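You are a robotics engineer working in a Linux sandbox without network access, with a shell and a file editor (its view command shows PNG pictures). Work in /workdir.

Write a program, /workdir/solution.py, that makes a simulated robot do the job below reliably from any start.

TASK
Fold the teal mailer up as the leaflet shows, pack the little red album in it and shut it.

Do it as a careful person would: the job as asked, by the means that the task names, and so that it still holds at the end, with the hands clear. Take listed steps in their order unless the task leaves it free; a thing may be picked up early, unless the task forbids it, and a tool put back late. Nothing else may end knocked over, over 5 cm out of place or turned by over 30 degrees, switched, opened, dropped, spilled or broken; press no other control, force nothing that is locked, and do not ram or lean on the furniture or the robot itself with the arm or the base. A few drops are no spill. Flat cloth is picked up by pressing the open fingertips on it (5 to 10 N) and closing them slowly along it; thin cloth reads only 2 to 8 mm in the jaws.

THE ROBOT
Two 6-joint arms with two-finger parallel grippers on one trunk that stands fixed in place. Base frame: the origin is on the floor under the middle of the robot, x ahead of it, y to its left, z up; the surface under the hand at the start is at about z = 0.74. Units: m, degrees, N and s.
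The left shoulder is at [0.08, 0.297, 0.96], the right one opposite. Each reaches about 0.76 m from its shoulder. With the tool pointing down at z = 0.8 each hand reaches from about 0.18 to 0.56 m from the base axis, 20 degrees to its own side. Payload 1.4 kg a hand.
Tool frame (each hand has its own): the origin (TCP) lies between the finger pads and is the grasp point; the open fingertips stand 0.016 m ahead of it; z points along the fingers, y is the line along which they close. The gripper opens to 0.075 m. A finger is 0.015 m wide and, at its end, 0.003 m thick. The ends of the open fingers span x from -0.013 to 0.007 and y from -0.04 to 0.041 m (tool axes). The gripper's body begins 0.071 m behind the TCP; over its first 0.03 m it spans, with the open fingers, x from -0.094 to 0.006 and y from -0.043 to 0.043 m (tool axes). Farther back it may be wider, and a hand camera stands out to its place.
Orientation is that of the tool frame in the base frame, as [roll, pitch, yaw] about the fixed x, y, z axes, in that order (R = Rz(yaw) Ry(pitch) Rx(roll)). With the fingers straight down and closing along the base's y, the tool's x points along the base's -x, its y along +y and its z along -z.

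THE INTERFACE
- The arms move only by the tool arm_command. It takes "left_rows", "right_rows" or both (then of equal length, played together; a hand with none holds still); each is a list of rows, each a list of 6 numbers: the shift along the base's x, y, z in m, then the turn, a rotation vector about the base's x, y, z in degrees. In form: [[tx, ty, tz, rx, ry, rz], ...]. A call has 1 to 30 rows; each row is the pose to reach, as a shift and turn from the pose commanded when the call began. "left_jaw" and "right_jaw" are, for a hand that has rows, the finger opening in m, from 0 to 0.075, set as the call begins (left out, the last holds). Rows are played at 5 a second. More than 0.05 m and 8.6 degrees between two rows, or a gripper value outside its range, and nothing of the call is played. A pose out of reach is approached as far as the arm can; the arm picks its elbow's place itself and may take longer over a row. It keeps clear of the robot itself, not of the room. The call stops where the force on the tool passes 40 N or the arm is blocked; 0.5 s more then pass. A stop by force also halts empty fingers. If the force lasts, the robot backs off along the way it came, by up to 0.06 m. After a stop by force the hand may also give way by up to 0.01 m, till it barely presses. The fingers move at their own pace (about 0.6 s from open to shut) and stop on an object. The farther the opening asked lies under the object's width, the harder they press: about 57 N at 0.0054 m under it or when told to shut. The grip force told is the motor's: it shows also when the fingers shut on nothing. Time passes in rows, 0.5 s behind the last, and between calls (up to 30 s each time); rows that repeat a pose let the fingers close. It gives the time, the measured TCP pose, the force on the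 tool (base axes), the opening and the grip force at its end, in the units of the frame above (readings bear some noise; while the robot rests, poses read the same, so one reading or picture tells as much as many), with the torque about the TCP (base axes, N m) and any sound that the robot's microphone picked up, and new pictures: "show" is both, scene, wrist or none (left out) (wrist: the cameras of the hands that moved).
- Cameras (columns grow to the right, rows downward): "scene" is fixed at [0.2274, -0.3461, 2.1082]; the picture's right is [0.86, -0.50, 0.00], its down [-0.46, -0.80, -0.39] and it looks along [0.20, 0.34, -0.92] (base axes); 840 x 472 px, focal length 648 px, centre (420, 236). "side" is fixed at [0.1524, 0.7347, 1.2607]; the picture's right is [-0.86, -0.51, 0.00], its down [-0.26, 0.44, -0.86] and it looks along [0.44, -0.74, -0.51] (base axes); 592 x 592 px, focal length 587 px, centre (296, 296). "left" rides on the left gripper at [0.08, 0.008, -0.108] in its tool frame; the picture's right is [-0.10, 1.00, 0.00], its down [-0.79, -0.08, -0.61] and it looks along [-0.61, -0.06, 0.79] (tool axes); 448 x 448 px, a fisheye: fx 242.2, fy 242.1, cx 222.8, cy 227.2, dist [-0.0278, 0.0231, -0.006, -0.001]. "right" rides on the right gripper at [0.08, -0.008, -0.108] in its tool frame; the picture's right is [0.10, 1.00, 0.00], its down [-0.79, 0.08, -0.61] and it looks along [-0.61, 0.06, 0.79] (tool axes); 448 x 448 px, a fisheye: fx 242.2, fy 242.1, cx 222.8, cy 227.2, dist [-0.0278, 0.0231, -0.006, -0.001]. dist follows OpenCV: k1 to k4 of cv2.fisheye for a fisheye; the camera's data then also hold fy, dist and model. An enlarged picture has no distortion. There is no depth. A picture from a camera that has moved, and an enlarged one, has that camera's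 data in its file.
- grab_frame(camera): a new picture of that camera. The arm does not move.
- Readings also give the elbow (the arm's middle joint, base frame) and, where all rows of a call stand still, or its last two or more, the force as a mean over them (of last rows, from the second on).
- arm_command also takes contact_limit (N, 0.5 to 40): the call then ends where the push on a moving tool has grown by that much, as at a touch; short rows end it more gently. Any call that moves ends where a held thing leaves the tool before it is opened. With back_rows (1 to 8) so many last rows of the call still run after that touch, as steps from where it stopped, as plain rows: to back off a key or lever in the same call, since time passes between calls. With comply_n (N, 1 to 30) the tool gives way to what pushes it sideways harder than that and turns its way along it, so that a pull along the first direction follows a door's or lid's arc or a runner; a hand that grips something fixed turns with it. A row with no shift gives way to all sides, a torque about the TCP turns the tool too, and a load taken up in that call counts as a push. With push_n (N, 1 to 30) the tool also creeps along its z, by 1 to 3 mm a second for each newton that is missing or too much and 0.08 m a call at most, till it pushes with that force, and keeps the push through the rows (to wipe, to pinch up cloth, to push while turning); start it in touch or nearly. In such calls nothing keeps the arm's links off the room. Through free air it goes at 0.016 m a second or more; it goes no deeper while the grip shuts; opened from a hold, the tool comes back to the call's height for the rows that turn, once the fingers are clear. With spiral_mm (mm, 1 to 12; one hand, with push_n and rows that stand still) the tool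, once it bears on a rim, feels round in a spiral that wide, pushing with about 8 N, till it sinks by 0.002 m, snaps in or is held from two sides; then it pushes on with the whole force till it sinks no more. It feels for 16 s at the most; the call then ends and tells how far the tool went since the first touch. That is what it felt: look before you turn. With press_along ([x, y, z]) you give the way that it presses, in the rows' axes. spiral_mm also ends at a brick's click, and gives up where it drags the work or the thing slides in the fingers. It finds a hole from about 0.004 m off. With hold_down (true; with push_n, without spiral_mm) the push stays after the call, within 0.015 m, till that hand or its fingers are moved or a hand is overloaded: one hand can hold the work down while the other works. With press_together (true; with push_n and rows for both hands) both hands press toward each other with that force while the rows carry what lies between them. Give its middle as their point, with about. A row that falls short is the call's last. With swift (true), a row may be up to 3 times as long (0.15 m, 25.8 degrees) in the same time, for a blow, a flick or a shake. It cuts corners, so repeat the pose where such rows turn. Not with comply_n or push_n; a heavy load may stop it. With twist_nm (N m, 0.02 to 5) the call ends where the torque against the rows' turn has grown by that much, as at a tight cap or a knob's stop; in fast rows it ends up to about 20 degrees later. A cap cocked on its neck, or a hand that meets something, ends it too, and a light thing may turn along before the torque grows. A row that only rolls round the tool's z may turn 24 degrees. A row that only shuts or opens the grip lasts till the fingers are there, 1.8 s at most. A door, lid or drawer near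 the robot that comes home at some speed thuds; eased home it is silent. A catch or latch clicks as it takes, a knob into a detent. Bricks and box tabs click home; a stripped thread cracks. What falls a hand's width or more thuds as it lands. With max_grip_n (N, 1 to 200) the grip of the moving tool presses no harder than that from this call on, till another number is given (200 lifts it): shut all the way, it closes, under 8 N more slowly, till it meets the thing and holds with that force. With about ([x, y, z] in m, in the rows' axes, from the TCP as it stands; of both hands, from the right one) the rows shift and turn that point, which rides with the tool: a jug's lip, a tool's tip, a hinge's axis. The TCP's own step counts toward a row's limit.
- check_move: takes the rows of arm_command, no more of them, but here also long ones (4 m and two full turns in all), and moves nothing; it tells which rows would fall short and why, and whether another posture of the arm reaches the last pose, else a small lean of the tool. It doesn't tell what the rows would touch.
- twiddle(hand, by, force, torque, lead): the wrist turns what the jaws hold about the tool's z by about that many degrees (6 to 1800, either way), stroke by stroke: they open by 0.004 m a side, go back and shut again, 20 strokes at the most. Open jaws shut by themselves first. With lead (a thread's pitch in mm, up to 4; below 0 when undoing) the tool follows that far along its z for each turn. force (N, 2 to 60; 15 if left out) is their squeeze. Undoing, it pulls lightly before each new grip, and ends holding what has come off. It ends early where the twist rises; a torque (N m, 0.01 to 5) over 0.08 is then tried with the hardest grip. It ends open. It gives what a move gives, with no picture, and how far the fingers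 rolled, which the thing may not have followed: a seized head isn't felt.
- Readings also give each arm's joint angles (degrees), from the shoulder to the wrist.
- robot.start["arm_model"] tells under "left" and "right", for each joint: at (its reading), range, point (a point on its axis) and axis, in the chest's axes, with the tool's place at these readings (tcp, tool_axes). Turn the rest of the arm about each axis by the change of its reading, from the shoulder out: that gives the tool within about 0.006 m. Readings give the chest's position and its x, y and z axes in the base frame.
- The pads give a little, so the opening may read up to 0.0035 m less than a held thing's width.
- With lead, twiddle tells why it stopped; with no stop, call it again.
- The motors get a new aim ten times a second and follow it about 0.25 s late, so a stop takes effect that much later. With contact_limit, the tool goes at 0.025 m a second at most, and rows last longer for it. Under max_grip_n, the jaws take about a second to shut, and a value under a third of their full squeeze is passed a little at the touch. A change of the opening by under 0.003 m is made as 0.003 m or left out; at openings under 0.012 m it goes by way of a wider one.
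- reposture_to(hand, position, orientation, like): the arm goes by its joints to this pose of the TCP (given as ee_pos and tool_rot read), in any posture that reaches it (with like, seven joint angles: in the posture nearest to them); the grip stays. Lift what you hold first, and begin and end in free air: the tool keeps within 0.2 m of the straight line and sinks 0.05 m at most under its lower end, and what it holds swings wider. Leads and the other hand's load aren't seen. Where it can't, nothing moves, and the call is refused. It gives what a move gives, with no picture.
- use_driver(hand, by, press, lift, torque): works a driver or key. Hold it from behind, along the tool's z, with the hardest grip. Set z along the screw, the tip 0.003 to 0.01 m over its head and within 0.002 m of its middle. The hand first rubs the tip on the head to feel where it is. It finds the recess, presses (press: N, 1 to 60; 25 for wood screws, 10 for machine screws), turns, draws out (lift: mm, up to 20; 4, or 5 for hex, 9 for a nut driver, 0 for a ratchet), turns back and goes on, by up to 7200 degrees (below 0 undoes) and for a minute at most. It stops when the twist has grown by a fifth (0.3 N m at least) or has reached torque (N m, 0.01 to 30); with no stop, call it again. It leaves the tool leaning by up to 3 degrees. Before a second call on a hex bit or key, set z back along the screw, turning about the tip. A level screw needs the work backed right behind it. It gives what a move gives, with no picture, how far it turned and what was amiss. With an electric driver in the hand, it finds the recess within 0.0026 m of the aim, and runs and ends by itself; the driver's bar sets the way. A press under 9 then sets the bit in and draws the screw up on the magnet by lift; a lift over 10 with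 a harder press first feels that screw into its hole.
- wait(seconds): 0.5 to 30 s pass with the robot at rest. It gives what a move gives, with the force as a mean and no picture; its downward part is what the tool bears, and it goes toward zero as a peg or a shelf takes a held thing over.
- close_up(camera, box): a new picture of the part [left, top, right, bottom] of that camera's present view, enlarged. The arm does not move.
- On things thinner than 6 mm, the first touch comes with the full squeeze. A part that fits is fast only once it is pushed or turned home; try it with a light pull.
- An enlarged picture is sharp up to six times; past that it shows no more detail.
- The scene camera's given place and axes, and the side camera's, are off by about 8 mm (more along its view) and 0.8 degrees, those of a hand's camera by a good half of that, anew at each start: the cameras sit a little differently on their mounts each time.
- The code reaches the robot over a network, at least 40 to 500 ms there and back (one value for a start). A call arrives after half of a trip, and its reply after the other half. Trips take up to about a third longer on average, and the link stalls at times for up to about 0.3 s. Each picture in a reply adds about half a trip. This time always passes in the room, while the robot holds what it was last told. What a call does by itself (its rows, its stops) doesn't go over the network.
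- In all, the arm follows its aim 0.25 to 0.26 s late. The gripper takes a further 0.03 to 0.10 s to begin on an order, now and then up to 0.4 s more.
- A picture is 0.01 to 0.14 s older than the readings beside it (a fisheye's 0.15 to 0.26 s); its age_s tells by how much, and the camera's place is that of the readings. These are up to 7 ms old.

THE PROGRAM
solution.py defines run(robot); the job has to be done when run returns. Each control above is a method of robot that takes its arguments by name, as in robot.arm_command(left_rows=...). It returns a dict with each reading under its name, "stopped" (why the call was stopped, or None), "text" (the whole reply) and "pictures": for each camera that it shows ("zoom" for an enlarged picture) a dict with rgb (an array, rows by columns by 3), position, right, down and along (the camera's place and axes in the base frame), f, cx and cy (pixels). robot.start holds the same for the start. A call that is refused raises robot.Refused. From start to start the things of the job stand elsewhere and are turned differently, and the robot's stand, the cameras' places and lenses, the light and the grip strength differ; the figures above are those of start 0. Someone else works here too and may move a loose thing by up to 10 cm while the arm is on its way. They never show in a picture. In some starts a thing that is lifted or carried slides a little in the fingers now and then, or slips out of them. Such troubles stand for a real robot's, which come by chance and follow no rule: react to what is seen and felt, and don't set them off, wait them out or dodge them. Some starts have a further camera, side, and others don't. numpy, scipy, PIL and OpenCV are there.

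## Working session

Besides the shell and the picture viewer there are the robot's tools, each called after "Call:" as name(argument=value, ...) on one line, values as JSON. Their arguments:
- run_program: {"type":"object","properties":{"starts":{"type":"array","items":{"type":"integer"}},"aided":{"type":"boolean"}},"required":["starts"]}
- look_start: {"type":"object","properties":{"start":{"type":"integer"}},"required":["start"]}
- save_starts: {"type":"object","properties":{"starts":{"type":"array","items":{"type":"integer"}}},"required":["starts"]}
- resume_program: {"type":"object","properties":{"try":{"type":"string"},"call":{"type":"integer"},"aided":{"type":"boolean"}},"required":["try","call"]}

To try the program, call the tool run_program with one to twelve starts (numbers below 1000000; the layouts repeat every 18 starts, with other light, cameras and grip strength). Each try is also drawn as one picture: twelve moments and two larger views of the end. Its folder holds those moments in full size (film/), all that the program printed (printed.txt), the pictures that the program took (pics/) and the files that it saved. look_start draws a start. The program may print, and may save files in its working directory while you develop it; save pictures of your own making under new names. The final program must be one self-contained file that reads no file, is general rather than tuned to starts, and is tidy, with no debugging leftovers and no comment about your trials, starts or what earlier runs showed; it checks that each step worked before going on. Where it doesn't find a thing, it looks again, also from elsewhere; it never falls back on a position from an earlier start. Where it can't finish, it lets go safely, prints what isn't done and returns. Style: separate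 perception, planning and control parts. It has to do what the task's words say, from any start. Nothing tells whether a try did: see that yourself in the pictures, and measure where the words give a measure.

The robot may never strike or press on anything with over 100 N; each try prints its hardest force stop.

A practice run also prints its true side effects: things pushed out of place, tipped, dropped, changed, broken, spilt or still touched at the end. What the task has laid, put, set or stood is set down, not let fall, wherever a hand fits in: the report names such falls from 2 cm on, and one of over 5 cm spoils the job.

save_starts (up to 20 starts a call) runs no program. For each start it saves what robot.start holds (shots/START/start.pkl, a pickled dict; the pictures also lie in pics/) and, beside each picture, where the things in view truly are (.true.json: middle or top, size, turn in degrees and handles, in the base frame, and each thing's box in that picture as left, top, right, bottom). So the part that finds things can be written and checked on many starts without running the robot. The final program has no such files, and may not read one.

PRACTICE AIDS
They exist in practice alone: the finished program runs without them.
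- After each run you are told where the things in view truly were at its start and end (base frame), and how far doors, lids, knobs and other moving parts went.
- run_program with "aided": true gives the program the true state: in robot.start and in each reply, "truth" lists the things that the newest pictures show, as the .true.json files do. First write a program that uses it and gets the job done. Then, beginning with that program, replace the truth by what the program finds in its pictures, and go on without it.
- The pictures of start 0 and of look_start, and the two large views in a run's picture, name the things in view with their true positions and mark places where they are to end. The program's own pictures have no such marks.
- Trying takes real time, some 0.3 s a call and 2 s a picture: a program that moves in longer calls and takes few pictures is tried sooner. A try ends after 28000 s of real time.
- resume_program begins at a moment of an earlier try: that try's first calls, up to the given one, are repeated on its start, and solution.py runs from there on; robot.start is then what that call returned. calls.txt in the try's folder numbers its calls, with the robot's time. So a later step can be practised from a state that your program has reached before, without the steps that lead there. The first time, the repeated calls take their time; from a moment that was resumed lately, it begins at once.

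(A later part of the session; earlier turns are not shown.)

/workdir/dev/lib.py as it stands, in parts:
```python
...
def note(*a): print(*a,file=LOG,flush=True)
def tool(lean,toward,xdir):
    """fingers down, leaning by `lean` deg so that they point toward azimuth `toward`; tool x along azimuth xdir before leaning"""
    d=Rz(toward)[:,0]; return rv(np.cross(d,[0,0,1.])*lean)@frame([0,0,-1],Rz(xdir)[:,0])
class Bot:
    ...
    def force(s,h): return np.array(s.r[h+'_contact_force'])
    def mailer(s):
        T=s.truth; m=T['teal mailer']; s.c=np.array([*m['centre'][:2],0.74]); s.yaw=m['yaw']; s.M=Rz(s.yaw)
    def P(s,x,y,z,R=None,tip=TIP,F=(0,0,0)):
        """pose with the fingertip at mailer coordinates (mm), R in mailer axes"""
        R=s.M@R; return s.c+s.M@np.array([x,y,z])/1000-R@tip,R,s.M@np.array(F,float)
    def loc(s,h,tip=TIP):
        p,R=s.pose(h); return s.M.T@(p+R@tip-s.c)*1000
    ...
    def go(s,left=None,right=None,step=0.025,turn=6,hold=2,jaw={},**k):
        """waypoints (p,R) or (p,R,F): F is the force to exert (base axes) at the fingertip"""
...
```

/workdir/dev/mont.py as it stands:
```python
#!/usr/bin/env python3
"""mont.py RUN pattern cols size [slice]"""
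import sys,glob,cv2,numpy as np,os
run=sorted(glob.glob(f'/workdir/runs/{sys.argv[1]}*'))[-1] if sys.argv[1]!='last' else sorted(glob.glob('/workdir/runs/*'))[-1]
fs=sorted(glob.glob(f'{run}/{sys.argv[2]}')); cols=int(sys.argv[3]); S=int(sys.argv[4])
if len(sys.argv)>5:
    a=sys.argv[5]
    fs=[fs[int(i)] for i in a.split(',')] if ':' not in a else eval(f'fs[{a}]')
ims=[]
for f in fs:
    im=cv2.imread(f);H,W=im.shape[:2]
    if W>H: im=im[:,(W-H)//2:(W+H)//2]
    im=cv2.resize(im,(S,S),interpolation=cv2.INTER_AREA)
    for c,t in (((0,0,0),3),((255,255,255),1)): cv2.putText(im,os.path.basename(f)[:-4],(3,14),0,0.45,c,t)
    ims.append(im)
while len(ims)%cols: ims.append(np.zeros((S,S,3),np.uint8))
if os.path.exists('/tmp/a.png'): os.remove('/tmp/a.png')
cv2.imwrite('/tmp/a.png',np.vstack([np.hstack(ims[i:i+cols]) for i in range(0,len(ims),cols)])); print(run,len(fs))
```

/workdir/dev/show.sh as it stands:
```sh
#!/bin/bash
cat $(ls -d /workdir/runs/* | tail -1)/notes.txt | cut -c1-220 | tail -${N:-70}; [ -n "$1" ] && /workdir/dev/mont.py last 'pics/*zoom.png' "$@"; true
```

Call:
resume_program(try="012_start12", call=6, aided=true)

```text
start 12: the program ran to its end; ended at 26 s after 15 calls; force stops 0; side effects: swap box is still touched; swap box front is still touched; picture: runs/013_start12/film.png
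truly, at the start (base frame, m): teal mailer middle [0.403, -0.002, 0.741], turned -78.0 degrees; little red album middle [0.63, -0.173, 0.751], turned -137.0 degrees; teal mailer inside top [0.407, -0.001, 0.743], turned -78.0 degrees; teal mailer left front ear middle [0.298, 0.094, 0.741], turned to -0.0 degrees (shut 90.0, open 0.0); teal mailer left wall top middle [0.373, 0.145, 0.741], turned to 0.0 degrees (shut 90.0, open 0.0); teal mailer left outer wall middle [0.379, 0.115, 0.741], turned to -0.0 degrees (shut 90.0, open 0.0); teal mailer left inner wall middle [0.367, 0.173, 0.741], turned to 0.0 degrees (shut 90.0, open 0.0); teal mailer right front ear middle [0.344, -0.133, 0.741], turned to -0.0 degrees (shut 90.0, open 0.0); teal mailer front wall middle [0.32, -0.019, 0.741], turned to 0.0 degrees (shut 90.0, open 0.0); teal mailer left back ear middle [0.463, 0.128, 0.741], turned to 0.0 degrees (shut 90.0, open 0.0); teal mailer right outer wall middle [0.428, -0.12, 0.741], turned to -0.0 degrees (shut 90.0, open 0.0); teal mailer right wall top middle [0.434, -0.149, 0.741], turned to 0.0 degrees (shut 90.0, open 0.0); teal mailer right inner wall middle [0.439, -0.178, 0.741], turned to 0.0 degrees (shut 90.0, open 0.0); teal mailer back wall middle [0.487, 0.015, 0.741], turned to -0.0 degrees (shut 90.0, open 0.0); teal mailer right back ear middle [0.509, -0.099, 0.741], turned to 0.0 degrees (shut 90.0, open 0.0); teal mailer left lid wing middle [0.55, 0.131, 0.741], turned to 0.0 degrees (shut 90.0, open 0.0)
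truly, at the end (base frame, m): teal mailer middle [0.403, -0.002, 0.742], turned -78.0 degrees; little red album middle [0.63, -0.173, 0.751], turned -137.0 degrees; teal mailer inside top [0.407, -0.001, 0.743], turned -78.0 degrees; teal mailer front wall middle [0.32, -0.019, 0.743], turned to 3.1 degrees (shut 90.0, open 0.0); teal mailer back wall middle [0.487, 0.015, 0.741], turned to 0.1 degrees (shut 90.0, open 0.0); teal mailer right front ear middle [0.344, -0.133, 0.743], turned to -0.0 degrees (shut 90.0, open 0.0); teal mailer left back ear middle [0.463, 0.128, 0.741], turned to 0.0 degrees (shut 90.0, open 0.0); teal mailer left outer wall middle [0.379, 0.115, 0.742], turned to 0.0 degrees (shut 90.0, open 0.0); teal mailer right outer wall middle [0.428, -0.12, 0.742], turned to 0.0 degrees (shut 90.0, open 0.0); teal mailer lid middle [0.569, 0.032, 0.742], turned to -0.0 degrees (shut 90.0, open 0.0); teal mailer left wall top middle [0.373, 0.144, 0.742], turned to -0.0 degrees (shut 90.0, open 0.0); teal mailer right wall top middle [0.434, -0.149, 0.742], turned to -0.0 degrees (shut 90.0, open 0.0); teal mailer left lid wing middle [0.55, 0.132, 0.742], turned to 0.0 degrees (shut 90.0, open 0.0); teal mailer right back ear middle [0.509, -0.099, 0.742], turned to 0.0 degrees (shut 90.0, open 0.0); teal mailer left inner wall middle [0.367, 0.173, 0.742], turned to -0.0 degrees (shut 90.0, open 0.0); teal mailer right inner wall middle [0.44, -0.178, 0.742], turned to -0.0 degrees (shut 90.0, open 0.0)
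truly, parts that move: teal mailer left front ear turns from 90 (shut) to 0 (open) degrees: -0 at the start, -0 to -0 on the way, -0 at the end; teal mailer left wall top turns from 90 (shut) to 0 (open) degrees: 0 at the start, 0 to 0 on the way, -0 at the end; teal mailer left outer wall turns from 90 (shut) to 0 (open) degrees: -0 at the start, -0 to -0 on the way, 0 at the end; teal mailer left inner wall turns from 90 (shut) to 0 (open) degrees: 0 at the start, 0 to 0 on the way, -0 at the end; teal mailer right front ear turns from 90 (shut) to 0 (open) degrees: -0 at the start, -0 to -0 on the way, -0 at the end; teal mailer front wall turns from 90 (shut) to 0 (open) degrees: 0 at the start, 0 to 3.1 on the way, 3.1 at the end; teal mailer left back ear turns from 90 (shut) to 0 (open) degrees: 0 at the start, 0 to 0 on the way, 0 at the end; teal mailer right outer wall turns from 90 (shut) to 0 (open) degrees: -0 at the start, -0 to -0 on the way, 0 at the end
```

```bash
/workdir/dev/show.sh 4 350
```

```text
      ang {} [0. 0. 1.] 0 0
      ang {} [0. 0. 1.] 0 0
[9] load [  33.6 -108.9    3.6] [ 0.6 -3.7 -1.4] 0.0
      ang {} [0. 0. 1.] 0 0
[11] load [  33.6 -108.4    3.9] [ 1.2 -5.3 -1.1] 0.1
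      ang {} [0. 0. 1.] 0 0
[13] load [  33.6 -108.2    3.9] [ 2.7 -5.9 -0.9] 0.2
      ang {} [0. 0. 1.] 0 0
[15] load [  33.6 -108.1    4.2] [ 2.2 -5.5 -1.4] 0.4
      ang {} [0. 0. 1.] 0 0
[17] load [  33.8 -108.4    4.6] [ 1.2 -4.6 -2.6] 0.5
      ang {'fw': 1} [0. 0. 1.] 0 0
[19] load [  33.9 -108.3    4.9] [ 0.1 -4.3 -3.2] 0.7
      ang {'fw': 3} [0. 0. 2.] 0 0
[21] load [  34.  -108.1    7.4] [ 1.7 -3.6 -3.6] 3.1
/workdir/runs/013_start12 8
```

View /tmp/a.png

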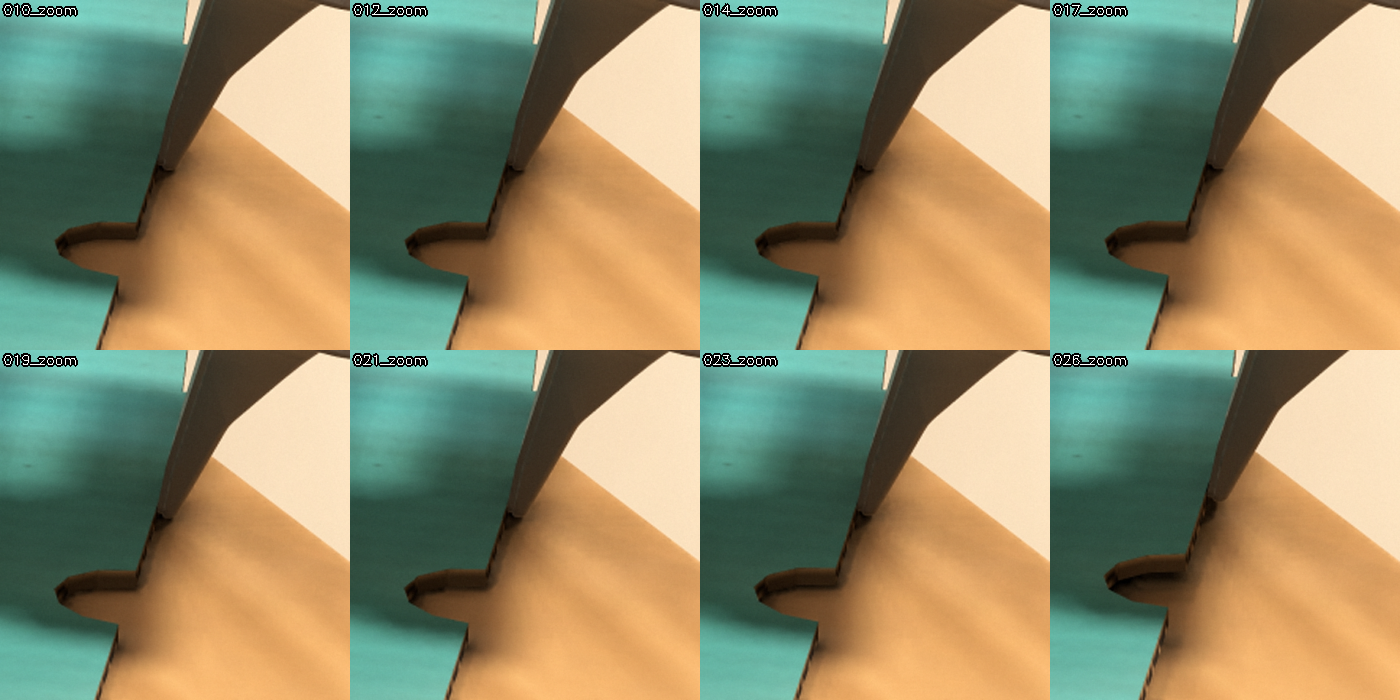

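```bash
cd /workdir; ls; ls runs; cat dev/lib.py; cat solution.py
```

```text
dev
pics
runs
shots
solution.py
start0
002_start0
003_start0
004_start12
005_start12
006_start12
007_start12
008_start12
009_start12
010_start12
011_start12
012_start12
013_start12
import numpy as np, pickle
from kin import *
np.set_printoptions(precision=4,suppress=True,linewidth=200)
HANDS=('left','right')
PLAY=np.array([0.25,1.3,0.85,0.55,0.42,0.45])
KP=np.array([80,80,80,10,10,10.])
TIP=np.array([-0.002,0,0.0155])
LOG=open('notes.txt','a')
def note(*a): print(*a,file=LOG,flush=True)
def tool(lean,toward,xdir):
    """fingers down, leaning by `lean` deg so that they point toward azimuth `toward`; tool x along azimuth xdir before leaning"""
    d=Rz(toward)[:,0]; return rv(np.cross(d,[0,0,1.])*lean)@frame([0,0,-1],Rz(xdir)[:,0])
class Bot:
    def __init__(s,robot,state=None):
        s.robot=robot; s.r=robot.start; s.truth={}; s.log=[]; s.n=0
        s.cams=dict(robot.start.get('pictures',{}))
        s.cmd={h:s.pose(h) for h in HANDS}; s.des=dict(s.cmd); s.ff={h:np.zeros(3) for h in HANDS}
        s.take(s.r)
        if state:
            L=[e for e in pickle.load(open(f'/workdir/runs/{state[0]}/log.pkl','rb')) if e['n']<=state[1]]
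            s.log=L; s.n=state[1]; e=L[-1]; s.cmd=dict(e['cmd']); s.des=dict(e['des']); s.ff=dict(e['ff']); s.truth=dict(e['truth'])
            s.r=[x for x in L if 'left_ee_pos' in x['r']][-1]['r']
            s.cams=pickle.load(open(f"/workdir/shots/{state[0].split('start')[1].split('_')[0]}/start.pkl",'rb'))['pictures']
    def take(s,r):
        if 'left_ee_pos' in r: s.r=r
        for t in r.get('truth',[]) or []:
            s.truth[t['name'].replace('teal mailer ','')]=dict(t,n=s.n)
        return r
    def call(s,name,**k):
        s.n+=1
        r=s.take(getattr(s.robot,name)(**k))
        if r.get('stopped') and name=='arm_command':
            for h in HANDS:
                if h+'_rows' in k: s.cmd[h]=s.pose(h); s.des[h]=s.pose(h); s.ff[h]=np.zeros(3)
        s.log.append(dict(n=s.n,name=name,cmd=dict(s.cmd),des=dict(s.des),ff=dict(s.ff),truth=dict(s.truth),r={a:b for a,b in r.items() if a not in('pictures','truth')}))
        pickle.dump(s.log,open('log.pkl','wb'))
        return r
    def pose(s,h): return np.array(s.r[h+'_ee_pos']),rpy(s.r[h+'_tool_rot'])
    def force(s,h): return np.array(s.r[h+'_contact_force'])
    def mailer(s):
        T=s.truth; m=T['teal mailer']; s.c=np.array([*m['centre'][:2],0.74]); s.yaw=m['yaw']; s.M=Rz(s.yaw)
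    def P(s,x,y,z,R=None,tip=TIP,F=(0,0,0)):
        """pose with the fingertip at mailer coordinates (mm), R in mailer axes"""
        R=s.M@R; return s.c+s.M@np.array([x,y,z])/1000-R@tip,R,s.M@np.array(F,float)
    def loc(s,h,tip=TIP):
        p,R=s.pose(h); return s.M.T@(p+R@tip-s.c)*1000
    def say(s,tag,h):
        p,R=s.pose(h); e=s.M.T@(p-s.des[h][0])*1000
        note(f"[{s.n}] {tag} {h[0]} tip={s.loc(h).round(1)} err={e.round(1)} F={(s.M.T@s.force(h)).round(1)} w={s.r[h+'_grip_width']}",s.r['stopped'] or '')
    def go(s,left=None,right=None,step=0.025,turn=6,hold=2,jaw={},**k):
        """waypoints (p,R) or (p,R,F): F is the force to exert (base axes) at the fingertip"""
        full=lambda w:(w[0],w[1],np.asarray(w[2],float) if len(w)>2 else np.zeros(3))
        paths={h:[full(x) for x in (w if isinstance(w,list) else [w])] for h,w in (('left',left),('right',right)) if w is not None}
        n=max(len(w) for w in paths.values()); rows={h:[] for h in paths}; cur={h:(*s.des[h],s.ff[h]) for h in paths}
        for i in range(n):
            tg={h:w[min(i,len(w)-1)] for h,w in paths.items()}
            m=max(1,int(np.ceil(max(max(np.linalg.norm(tg[h][0]-cur[h][0])/step,np.linalg.norm(logR(tg[h][1]@cur[h][1].T))/turn,np.linalg.norm(tg[h][2]-cur[h][2])/2.0) for h in paths)-1e-6)))
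            for h in paths:
                v=logR(tg[h][1]@cur[h][1].T)
                rows[h]+=[(cur[h][0]+(tg[h][0]-cur[h][0])*j/m,rv(v*j/m)@cur[h][1],cur[h][2]+(tg[h][2]-cur[h][2])*j/m) for j in range(1,m+1)]
            cur=tg
        cmds={}
        for h in paths:
            rows[h]+=[rows[h][-1]]*hold
            q0=ik(h,*s.des[h]); cmds[h]=[]; sg=np.zeros(6); last=s.cmd[h]
            for p,R,F in rows[h]:
                q=ik(h,p,R)
                if margin(h,p,R)<0: raise RuntimeError(f'reach {h} after call {s.n}: {(s.M.T@(p-s.c)*1000).round()} q={q}')
                d=q-q0; sg=np.where(np.abs(d)>0.02,np.sign(d),sg)
                _,_,pts,axs=fk(h,q); tau=np.cross(axs,p+R@TIP-pts)@F
                c=fk(h,q+PLAY*sg+np.degrees(tau/KP))[:2]
                dp=c[0]-last[0]; dv=logR(c[1]@last[1].T)
                c=(last[0]+dp*min(1,0.049/(np.linalg.norm(dp)+1e-9)),rv(dv*min(1,8.4/(np.linalg.norm(dv)+1e-9)))@last[1])
                cmds[h].append(c); last=c; q0=q
        N=len(next(iter(rows.values()))); show=k.pop('show',None)
        for a in range(0,N,30):
            kw=dict(k)
            for h in paths:
                p0,R0=s.cmd[h]; kw[h+'_rows']=[[float(x) for x in np.r_[p-p0,logR(R@R0.T)]] for p,R in cmds[h][a:a+30]]
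                if h in jaw: kw[h+'_jaw']=jaw[h]
                s.cmd[h]=cmds[h][a:a+30][-1]; s.des[h]=rows[h][a:a+30][-1][:2]; s.ff[h]=rows[h][a:a+30][-1][2]
            if show and a+30>=N: kw['show']=show
            r=s.call('arm_command',**kw)
            extra=[l for l in r['text'].split('\n') if not any(l.startswith(x) for x in ('time','left_','right_','chest','left joints allow','right joints allow'))]
            if extra: note('   !',s.n,extra)
            if r['stopped']: break
        return r
    def zoom(s,cam,P,half):
        c=s.cams[cam]; P=s.c+s.M@np.array(P)/1000; half/=1000
        d=P-c['position']; z=d@c['along']; u=c['cx']+c['f']*(d@c['right'])/z; v=c['cy']+c['f']*(d@c['down'])/z
        w=c['f']*half/z; H,W=c['rgb'].shape[:2]
        return s.call('close_up',camera=cam,box=[int(max(0,u-w)),int(max(0,v-w)),int(min(W,u+w)),int(min(H,v+w))])
    def angles(s,since=None):
        m=s.truth['teal mailer']; since=s.n if since is None else since
        ab=lambda k:''.join(w[0] for w in k.split())
        note('      ang',{ab(k):round(v['now']) for k,v in s.truth.items() if 'now' in v and v['n']>=since and abs(v['now'])>0.6}, (s.M.T@(m['centre']-s.c)*1000).round(),round(m['yaw']-s.yaw),m['tilt'])
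    def look(s,P=(0,30,20),half=170,cams=('side','scene')):
        n=s.n+1
        for c in cams: s.zoom(c,P,half)
        s.angles(n)
    def repost(s,h,p,R):
        s.cmd[h]=(p,R); s.des[h]=(p,R)
        return s.call('reposture_to',hand=h,position=[float(x) for x in p],orientation=[float(x) for x in Rot.from_matrix(R).as_euler('xyz',degrees=True)])
    def wrist(s,h,half=70,c=(223,195)):
        s.call('close_up',camera=h,box=[c[0]-half,c[1]-half,c[0]+half,c[1]+half]); s.angles()
import sys; sys.path.insert(0,'/workdir/dev')
from lib import *
def run(robot):
    b=Bot(robot,('012_start12',6)); b.mailer(); b.c=np.array([0.403,-0.002,0.74])
    RR=tool(11,90,0)
    tip=np.array([-0.002,0.035,0.016])
    P=lambda y,z,F=(0,0,0):b.P(30,y,z,RR,tip,F)
    say=lambda t:note(f'[{b.n}]',t,b.loc('right',tip).round(1),(b.M.T@b.force('right')).round(1),b.truth['front wall']['now'])
    look=lambda:b.look((30,-111,5),22,('side',))
    look()
    for z in (0.5,2,4,6,8,11,14):
        b.go(right=P(-114,z,(0,7,-3)),step=0.004); look(); say('load')
```

```bash
cd /workdir; cat dev/kin.py; cat dev/geom.py; cat dev/dry.py; cat dev/show.sh; cat dev/mont.py
```

```text
import numpy as np
from scipy.spatial.transform import Rotation as Rot
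def rpy(a): return Rot.from_euler('xyz',a,degrees=True).as_matrix()
def rv(v): return Rot.from_rotvec(v,degrees=True).as_matrix()
def logR(R): return Rot.from_matrix(R).as_rotvec(degrees=True)
def unit(v): v=np.asarray(v,float); return v/np.linalg.norm(v)
class Model:
    def __init__(s,m,chest=(0,0,0.96)):
        idx=[0,1,3,4,5,6]
        s.at=np.array(m['at'])[idx]; s.rng=np.array(m['range'])[idx]
        s.pt=np.array(m['point'])[idx]+chest; s.ax=np.array([unit(m['axis'][i]) for i in idx])
        s.tcp=np.array(m['tcp'])+chest
        U,_,V=np.linalg.svd(np.array(m['tool_axes']).T); s.R=U@V
    def fk(s,q,all=False):
        R=np.eye(3);t=np.zeros(3);pts=[];axs=[]
        for i in range(6):
            pts.append(R@s.pt[i]+t);axs.append(R@s.ax[i])
            Ri=rv(s.ax[i]*(q[i]-s.at[i]))
            t=t+R@(s.pt[i]-Ri@s.pt[i]);R=R@Ri
        if all: return R@s.tcp+t,R@s.R,np.array(pts),np.array(axs)
        return R@s.tcp+t,R@s.R

BASE={'left':np.array([0.06,0.3,0.96]),'right':np.array([0.06,-0.3,0.96])}
LIM=np.array([[-140,140],[-88,118],[2,175],[-88,88],[-88,88],[-118,118.]])
def Rz(a): return rv([0,0,a])
def ik(hand,p,R):
    """azimuth, shoulder, elbow, wrist pitch, wrist yaw, roll; None if too far"""
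    W=p-R@np.array([0.044,0,0.1662])-BASE[hand]
    psi=np.arctan2(W[1],W[0]); c,s=np.cos(psi),np.sin(psi)
    A=np.array([[c,s,0],[-s,c,0],[0,0,1]]); Rr=A@R; z=Rr[:,2]
    beta=np.arcsin(np.clip(z[1],-1,1)); phi=np.arctan2(z[0],z[2])%(2*np.pi)
    r=np.hypot(W[0],W[1])-0.02-0.0741*np.sin(phi); h=W[2]-0.0741*np.cos(phi)
    D=np.hypot(r,h); L1,L2=0.264,0.2522
    ce=(D*D-L1*L1-L2*L2)/(2*L1*L2)
    if ce>1: return None
    e=np.arccos(max(ce,-1)); q2=np.arctan2(r,h)-np.arctan2(L2*np.sin(e),L1+L2*np.cos(e))
    q4=e+np.radians(13.76); q5=phi-q2-q4
    x0=np.array([np.cos(phi),0,-np.sin(phi)]); y0=np.cross(z,x0)
    roll=np.arctan2(Rr[:,0]@y0,Rr[:,0]@x0)
    return np.degrees([psi,q2,q4,q5,beta,roll])
def margin(hand,p,R):
    q=ik(hand,p,R)
    if q is None: return -99.
    m=np.minimum(q-LIM[:,0],LIM[:,1]-q); m[2]=min(q[2]-30,LIM[2,1]-q[2])
    return m.min()
def fk(hand,q):
    """returns tcp, R, joint points, joint axes"""
    psi,q2,q4,q5,b,ro=np.radians(q)
    c,s=np.cos(psi),np.sin(psi); A=np.array([[c,-s,0],[s,c,0],[0,0,1]])
    d=lambda a:np.array([np.sin(a),0,np.cos(a)])
    S=np.array([0.02,0,0]);E=S+0.264*d(q2);P=E+0.2522*d(q2+q4-np.radians(13.76));phi=q2+q4+q5
    W=P+0.0741*d(phi); Y=np.array([0,1.,0]); z=d(phi)*np.cos(b)+Y*np.sin(b)
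    x0=np.array([np.cos(phi),0,-np.sin(phi)]); y0=np.cross(z,x0)
    x=x0*np.cos(ro)+y0*np.sin(ro); R=np.array([x,np.cross(z,x),z]).T
    p=W+R@np.array([0.044,0,0.1662])
    pts=np.array([[0,0,0],S,E,P,W,W])@A.T+BASE[hand]
    axs=np.array([[0,0,1],Y,Y,Y,-x0,z])@A.T
    return A@p+BASE[hand],A@R,pts,axs
def frame(z,xhint):
    z=unit(z); x=unit(np.asarray(xhint,float)-z*(z@np.asarray(xhint,float))); return np.array([x,np.cross(z,x),z]).T
import numpy as np
from kin import *
from scipy.spatial import cKDTree
def hexa(A,B,d=0.006):
    """surface points of a frustum between two rectangles (x0,x1,y0,y1,z)"""
    A=np.array(A);B=np.array(B);out=[]
    n=max(2,int(abs(A[4]-B[4])/d)+2)
    for i,t in enumerate(np.linspace(0,1,n)):
        x0,x1,y0,y1,z=A+(B-A)*t
        xs=np.linspace(x0,x1,int(abs(x1-x0)/d)+2);ys=np.linspace(y0,y1,int(abs(y1-y0)/d)+2)
        G=np.array([(x,y,z) for a,x in enumerate(xs) for c,y in enumerate(ys) if i in(0,n-1) or a in(0,len(xs)-1) or c in(0,len(ys)-1)]);out.append(G)
    return np.vstack(out)
def tube(a,b,r,d=0.01):
    a=np.array(a,float);b=np.array(b,float);F=frame(b-a,[0.3,0.5,0.8]);n=max(6,int(6.28*r/d))
    ring=np.array([[np.cos(t),np.sin(t),0] for t in np.linspace(0,6.283,n,endpoint=False)])@F.T
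    return np.vstack([a+(b-a)*t+ring*r for t in np.linspace(0,1,int(np.linalg.norm(b-a)/d)+2)]+[a+ring*r/2,b+ring*r/2])
FINGER=np.vstack([hexa((-.008,.005,0,.0025,.016),(-.035,.006,0,.011,-.02),.004),hexa((-.035,.006,0,.011,-.02),(-.06,.006,0,.026,-.048)),hexa((-.06,.006,0,.026,-.048),(-.094,.006,0,.026,-.058)),hexa((-.094,.006,0,.026,-.058),(-.094,.006,0,.026,-.075))])
BODY=np.vstack([hexa((-.094,.006,-.043,.043,-.071),(-.094,.006,-.043,.043,-.095)),tube((-.044,0,-.09),(-.044,0,-.195),.03),hexa((.07,.098,-.02,.02,-.10),(.07,.098,-.02,.02,-.13)),tube((-.015,0,-.14),(.08,0,-.12),.007),hexa((-.095,-.07,-.012,.012,-.095),(-.095,-.07,-.012,.012,-.125))])
def hand_points(h,p,R,w,arm=True):
    f=FINGER+[0,w/2,0]; P=np.vstack([f,f*[1,-1,1],BODY])@R.T+p
    q=ik(h,p,R)
    if q is None or not arm: return P
    _,_,pts,axs=fk(h,q); W=pts[4];o=-axs[4]*-1
    return np.vstack([P,tube(W+o*0.02,W+o*0.085,.032),tube(pts[3]+o*0.04,W+o*0.04,.035),tube(pts[3]-axs[3]*.035,pts[3]+axs[3]*.035,.035),tube(pts[2],pts[3],.035,.015)])
def gap(A,B): return cKDTree(A).query(B,distance_upper_bound=0.1)[0].min()
def platform_gap(P):
    d=np.maximum(np.maximum([-0.1,-0.39,0.85]-P,P-[0.135,0.39,0.895]),0); return np.linalg.norm(d,axis=1).min()
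#!/usr/bin/env python3
import sys,os,pickle,json,glob,numpy as np
os.makedirs('/tmp/dry',exist_ok=True); os.chdir('/tmp/dry')
if os.path.exists('notes.txt'): os.remove('notes.txt')
sys.path.insert(0,'/workdir'); sys.path.insert(0,'/workdir/dev')
import lib; from lib import *; from geom import *
st=sys.argv[1]
class Fake:
    class Refused(Exception): pass
    def __init__(s):
        s.start=pickle.load(open(f'/workdir/shots/{st}/start.pkl','rb'))
        s.start['truth']=[t for f in glob.glob(f'/workdir/shots/{st}/pics/*.true.json') for t in json.load(open(f))['things']]
    def rep(s):
        b=BOT[0]; r=dict(b.r,stopped=None,text='',truth=[])
        for h in HANDS: r[h+'_ee_pos']=list(b.des[h][0]); r[h+'_tool_rot']=list(Rot.from_matrix(b.des[h][1]).as_euler('xyz',degrees=True))
        return r
    def arm_command(s,**k):
        b=BOT[0]; r=s.rep(); prev={h:b.pose(h) for h in HANDS}; worst=[9,9,99]
        for h in HANDS:
            if h+'_jaw' in k: r[h+'_grip_width']=k[h+'_jaw']
        n=len(k.get('left_rows') or k.get('right_rows'))
        for i in sorted(set(list(range(0,n,3))+[n-1])):
            P={}
            for h in HANDS:
                p,R=prev[h]
                if h+'_rows' in k:
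                    row=np.array(k[h+'_rows'][i]); last=np.array(k[h+'_rows'][-1]); p=b.cmd[h][0]-last[:3]+row[:3]; R=rv(row[3:])@rv(last[3:]).T@b.cmd[h][1]
                P[h]=hand_points(h,p,R,r[h+'_grip_width']); worst[1]=min(worst[1],platform_gap(P[h][:-300])); worst[2]=min(worst[2],margin(h,p,R))
            worst[0]=min(worst[0],gap(P['left'],P['right']))
        if worst[0]<0.015 or worst[1]<0.015 or worst[2]<4: print(f'call {b.n}: hands {worst[0]*1000:.0f} platform {worst[1]*1000:.0f} joint margin {worst[2]:.0f}')
        return r
    def __getattr__(s,n): return lambda **k:s.rep()
BOT=[]; init=Bot.__init__
def ini(s,*a,**k): BOT.append(s); init(s,*a,**k)
Bot.__init__=ini
import solution; solution.run(Fake()); print('dry ok',BOT[0].n,'calls')
#!/bin/bash
cat $(ls -d /workdir/runs/* | tail -1)/notes.txt | cut -c1-220 | tail -${N:-70}; [ -n "$1" ] && /workdir/dev/mont.py last 'pics/*zoom.png' "$@"; true
#!/usr/bin/env python3
"""mont.py RUN pattern cols size [slice]"""
import sys,glob,cv2,numpy as np,os
run=sorted(glob.glob(f'/workdir/runs/{sys.argv[1]}*'))[-1] if sys.argv[1]!='last' else sorted(glob.glob('/workdir/runs/*'))[-1]
fs=sorted(glob.glob(f'{run}/{sys.argv[2]}')); cols=int(sys.argv[3]); S=int(sys.argv[4])
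if len(sys.argv)>5:
    a=sys.argv[5]
    fs=[fs[int(i)] for i in a.split(',')] if ':' not in a else eval(f'fs[{a}]')
ims=[]
for f in fs:
    im=cv2.imread(f);H,W=im.shape[:2]
    if W>H: im=im[:,(W-H)//2:(W+H)//2]
    im=cv2.resize(im,(S,S),interpolation=cv2.INTER_AREA)
    for c,t in (((0,0,0),3),((255,255,255),1)): cv2.putText(im,os.path.basename(f)[:-4],(3,14),0,0.45,c,t)
    ims.append(im)
while len(ims)%cols: ims.append(np.zeros((S,S,3),np.uint8))
if os.path.exists('/tmp/a.png'): os.remove('/tmp/a.png')
cv2.imwrite('/tmp/a.png',np.vstack([np.hstack(ims[i:i+cols]) for i in range(0,len(ims),cols)])); print(run,len(fs))
```

View /workdir/start0/pics/000_scene.png

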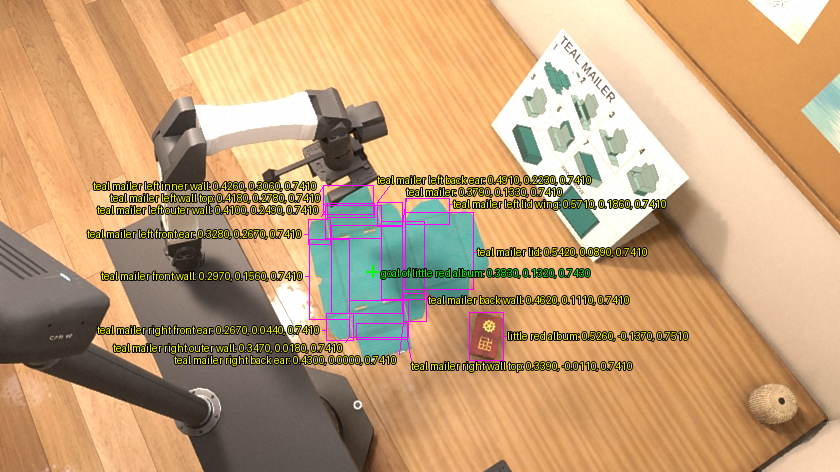

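```bash
cd /workdir; cat runs/012_start12/calls.txt | head -30; cat runs/012_start12/notes.txt | head -30; python3 -c "
import json,glob
for f in glob.glob('shots/12/pics/*scene*.true.json'):
    for t in json.load(open(f))['things']: print(t)
"
```

```text
1 4.7 s arm_command
2 7.0 s arm_command
3 10.2 s arm_command
4 11.7 s arm_command
5 13.0 s arm_command
6 14.3 s arm_command
7 15.6 s arm_command
8 16.9 s arm_command
9 17.1 s close_up
10 19.7 s arm_command
11 19.9 s close_up
[2] down [  33.3 -118.6    1.5] [ 0.4 -0.4  7.3]
[3] hold l tip=[-22.4  47.4   4.3] err=[-2.1 -7.3  0.5] F=[ 0.2  1.1 20.5] w=0.0 
[4] load [  34.4 -117.4    2.2] [ 1.6 -1.5  3.9]
[5] load [  34.9 -116.     2.4] [ 1.4 -4.   3.1]
[6] load [  33.6 -109.6    2.9] [ 3.2 -5.6  2.1]
[7] load [  34.  -108.9    3. ] [ 2.6 -5.5  2. ]
[8] load [  34.3 -107.7    3.3] [ 2.3 -7.1  1.4]
      ang {} [0. 0. 1.] 0 0
   ! 10 ['stops so far: 1, the hardest at 40 N', 'stopped in row 10 (left hand): the force on the tool passed its limit at 40 N (the readings are from after the stop); the commanded pose is now the measured one']
[10] lift [ 28.  -95.3  27.3] [0.6 0.1 0.8]
      ang {} [1. 1. 2.] 1 0
{'name': 'teal mailer', 'centre': [0.403, -0.002, 0.741], 'size': [0.186, 0.118, 0.003], 'yaw': -78.0, 'tilt': 0, 'foot_top_z': [0.74, 0.743], 'box': [316, 230, 392, 308]}
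{'name': 'little red album', 'centre': [0.63, -0.173, 0.751], 'size': [0.056, 0.09, 0.022], 'yaw': -137.0, 'tilt': 0, 'foot_top_z': [0.74, 0.762], 'box': [438, 280, 479, 315]}
{'name': 'teal mailer inside', 'top': [0.407, -0.001, 0.743], 'size': [0.142, 0.091], 'yaw': -78.0}
{'name': 'teal mailer left front ear', 'centre': [0.298, 0.094, 0.741], 'handles': [[0.297, 0.116, 0.741]], 'moves': 'turns', 'axis': [0.98, 0.2, 0.0], 'pivot': [0.301, 0.068, 0.741], 'now': -0.0, 'shut_open': [90.0, 0.0], 'box': [295, 241, 316, 266]}
{'name': 'teal mailer left wall top', 'centre': [0.373, 0.145, 0.741], 'moves': 'turns', 'axis': [0.98, 0.2, 0.0], 'pivot': [0.374, 0.141, 0.741], 'now': 0.0, 'shut_open': [90.0, 0.0], 'box': [316, 213, 342, 231]}
{'name': 'teal mailer left outer wall', 'centre': [0.379, 0.115, 0.741], 'moves': 'turns', 'axis': [0.98, 0.2, 0.0], 'pivot': [0.385, 0.089, 0.741], 'now': -0.0, 'shut_open': [90.0, 0.0], 'box': [308, 213, 354, 254]}
{'name': 'teal mailer left inner wall', 'centre': [0.367, 0.173, 0.741], 'handles': [[0.364, 0.191, 0.741]], 'moves': 'turns', 'axis': [0.98, 0.2, 0.0], 'pivot': [0.373, 0.148, 0.741], 'now': 0.0, 'shut_open': [90.0, 0.0], 'box': [316, 198, 341, 228]}
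{'name': 'teal mailer right front ear', 'centre': [0.344, -0.133, 0.741], 'handles': [[0.352, -0.153, 0.741]], 'moves': 'turns', 'axis': [-0.98, -0.2, 0.0], 'pivot': [0.337, -0.108, 0.741], 'now': -0.0, 'shut_open': [90.0, 0.0], 'box': [352, 323, 364, 337]}
{'name': 'teal mailer front wall', 'centre': [0.32, -0.019, 0.741], 'moves': 'turns', 'axis': [-0.2, 0.98, 0.0], 'pivot': [0.346, -0.014, 0.741], 'now': 0.0, 'shut_open': [90.0, 0.0], 'box': [300, 256, 341, 304]}
{'name': 'teal mailer left back ear', 'centre': [0.463, 0.128, 0.741], 'handles': [[0.454, 0.148, 0.741]], 'moves': 'turns', 'axis': [0.98, 0.2, 0.0], 'pivot': [0.47, 0.103, 0.741], 'now': 0.0, 'shut_open': [90.0, 0.0], 'box': [345, 207, 370, 230]}
{'name': 'teal mailer right outer wall', 'centre': [0.428, -0.12, 0.741], 'moves': 'turns', 'axis': [-0.98, -0.2, 0.0], 'pivot': [0.422, -0.094, 0.741], 'now': -0.0, 'shut_open': [90.0, 0.0], 'box': [360, 288, 404, 331]}
{'name': 'teal mailer right wall top', 'centre': [0.434, -0.149, 0.741], 'moves': 'turns', 'axis': [-0.98, -0.2, 0.0], 'pivot': [0.433, -0.146, 0.741], 'now': 0.0, 'shut_open': [90.0, 0.0], 'box': [367, 305, 404, 331]}
{'name': 'teal mailer right inner wall', 'centre': [0.439, -0.178, 0.741], 'handles': [[0.443, -0.196, 0.741]], 'moves': 'turns', 'axis': [-0.98, -0.2, 0.0], 'pivot': [0.434, -0.152, 0.741], 'now': 0.0, 'shut_open': [90.0, 0.0], 'box': [368, 307, 414, 347]}
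{'name': 'teal mailer back wall', 'centre': [0.487, 0.015, 0.741], 'moves': 'turns', 'axis': [0.2, -0.98, 0.0], 'pivot': [0.461, 0.01, 0.741], 'now': -0.0, 'shut_open': [90.0, 0.0], 'box': [354, 220, 408, 286]}
{'name': 'teal mailer right back ear', 'centre': [0.509, -0.099, 0.741], 'handles': [[0.51, -0.12, 0.741]], 'moves': 'turns', 'axis': [-0.98, -0.2, 0.0], 'pivot': [0.506, -0.073, 0.741], 'now': 0.0, 'shut_open': [90.0, 0.0], 'box': [393, 275, 414, 302]}
{'name': 'teal mailer left lid wing', 'centre': [0.55, 0.131, 0.741], 'handles': [[0.56, 0.15, 0.741]], 'moves': 'turns', 'axis': [0.98, 0.2, 0.0], 'pivot': [0.551, 0.112, 0.741], 'now': 0.0, 'shut_open': [90.0, 0.0], 'box': [372, 191, 405, 221]}
```

```bash
cd /workdir; cat runs/013_start12/calls.txt; cat runs/013_start12/notes.txt; ls runs/013_start12 runs/013_start12/pics; ls pics | head; ls runs/002_start0/pics | head -30
```

```text
1 4.7 s arm_command
2 7.0 s arm_command
3 10.2 s arm_command
4 11.7 s arm_command
5 13.0 s arm_command
6 14.3 s arm_command
7 14.5 s close_up
8 15.9 s arm_command
9 16.1 s close_up
10 17.4 s arm_command
11 17.6 s close_up
12 18.9 s arm_command
13 19.1 s close_up
14 20.5 s arm_command
15 20.6 s close_up
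16 22.0 s arm_command
17 22.2 s close_up
18 23.6 s arm_command
19 23.7 s close_up
20 25.2 s arm_command
21 25.5 s close_up
      ang {} [0. 0. 1.] 0 0
      ang {} [0. 0. 1.] 0 0
[9] load [  33.6 -108.9    3.6] [ 0.6 -3.7 -1.4] 0.0
      ang {} [0. 0. 1.] 0 0
[11] load [  33.6 -108.4    3.9] [ 1.2 -5.3 -1.1] 0.1
      ang {} [0. 0. 1.] 0 0
[13] load [  33.6 -108.2    3.9] [ 2.7 -5.9 -0.9] 0.2
      ang {} [0. 0. 1.] 0 0
[15] load [  33.6 -108.1    4.2] [ 2.2 -5.5 -1.4] 0.4
      ang {} [0. 0. 1.] 0 0
[17] load [  33.8 -108.4    4.6] [ 1.2 -4.6 -2.6] 0.5
      ang {'fw': 1} [0. 0. 1.] 0 0
[19] load [  33.9 -108.3    4.9] [ 0.1 -4.3 -3.2] 0.7
      ang {'fw': 3} [0. 0. 2.] 0 0
[21] load [  34.  -108.1    7.4] [ 1.7 -3.6 -3.6] 3.1
runs/013_start12:
calls.txt
film
film.png
log.pkl
notes.txt
pics
printed.txt
solution.py

runs/013_start12/pics:
010_zoom.json
010_zoom.png
012_zoom.json
012_zoom.png
014_zoom.json
014_zoom.png
017_zoom.json
017_zoom.png
019_zoom.json
019_zoom.png
021_zoom.json
021_zoom.png
023_zoom.json
023_zoom.png
026_zoom.json
026_zoom.png
000_left.json
000_left.png
000_right.json
000_right.png
000_scene.json
000_scene.png
000_side.json
000_side.png
001_zoom.json
001_zoom.png
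002_zoom.json
002_zoom.png
003_zoom.json
003_zoom.png
004_zoom.json
004_zoom.png
005_zoom.json
005_zoom.png
006_zoom.json
006_zoom.png
007_zoom.json
007_zoom.png
008_zoom.json
008_zoom.png
009_zoom.json
009_zoom.png
010_zoom.json
010_zoom.png
011_zoom.json
011_zoom.png
```

```bash
cd /workdir; cat > solution.py <<'EOF'
import sys; sys.path.insert(0,'/workdir/dev')
from lib import *
def run(robot):
    b=Bot(robot,('013_start12',21)); b.mailer(); b.c=np.array([0.403,-0.002,0.74])
    tip=np.array([-0.002,0.035,0.016])
    def A(th,r,lean,Fr=0,Ft=0):
        t=np.radians(th); er=np.array([0,-np.cos(t),np.sin(t)]); et=np.array([0,np.sin(t),np.cos(t)])
        p=np.array([32,-59,1.5])+er*r
        return b.P(*p,tool(lean,90,0),tip,-Fr*er+Ft*et)
    say=lambda t:note(f'[{b.n}]',t,b.loc('right',tip).round(1),(b.M.T@b.force('right')).round(1),b.truth['front wall']['now'])
    look=lambda:b.look((30,-90,25),60,('side',))
    for th,r,lean,Fr in ((9,52,16,7),(13,52,24,6),(18,52,34,5),(24,51,45,3),(24,42,45,0),(35,40,45,0)):
        b.go(right=A(th,r,lean,Fr,2),step=0.003,turn=3); look(); say('lift')
EOF
dev/dry.py 12
```

```text
dry ok 33 calls
```

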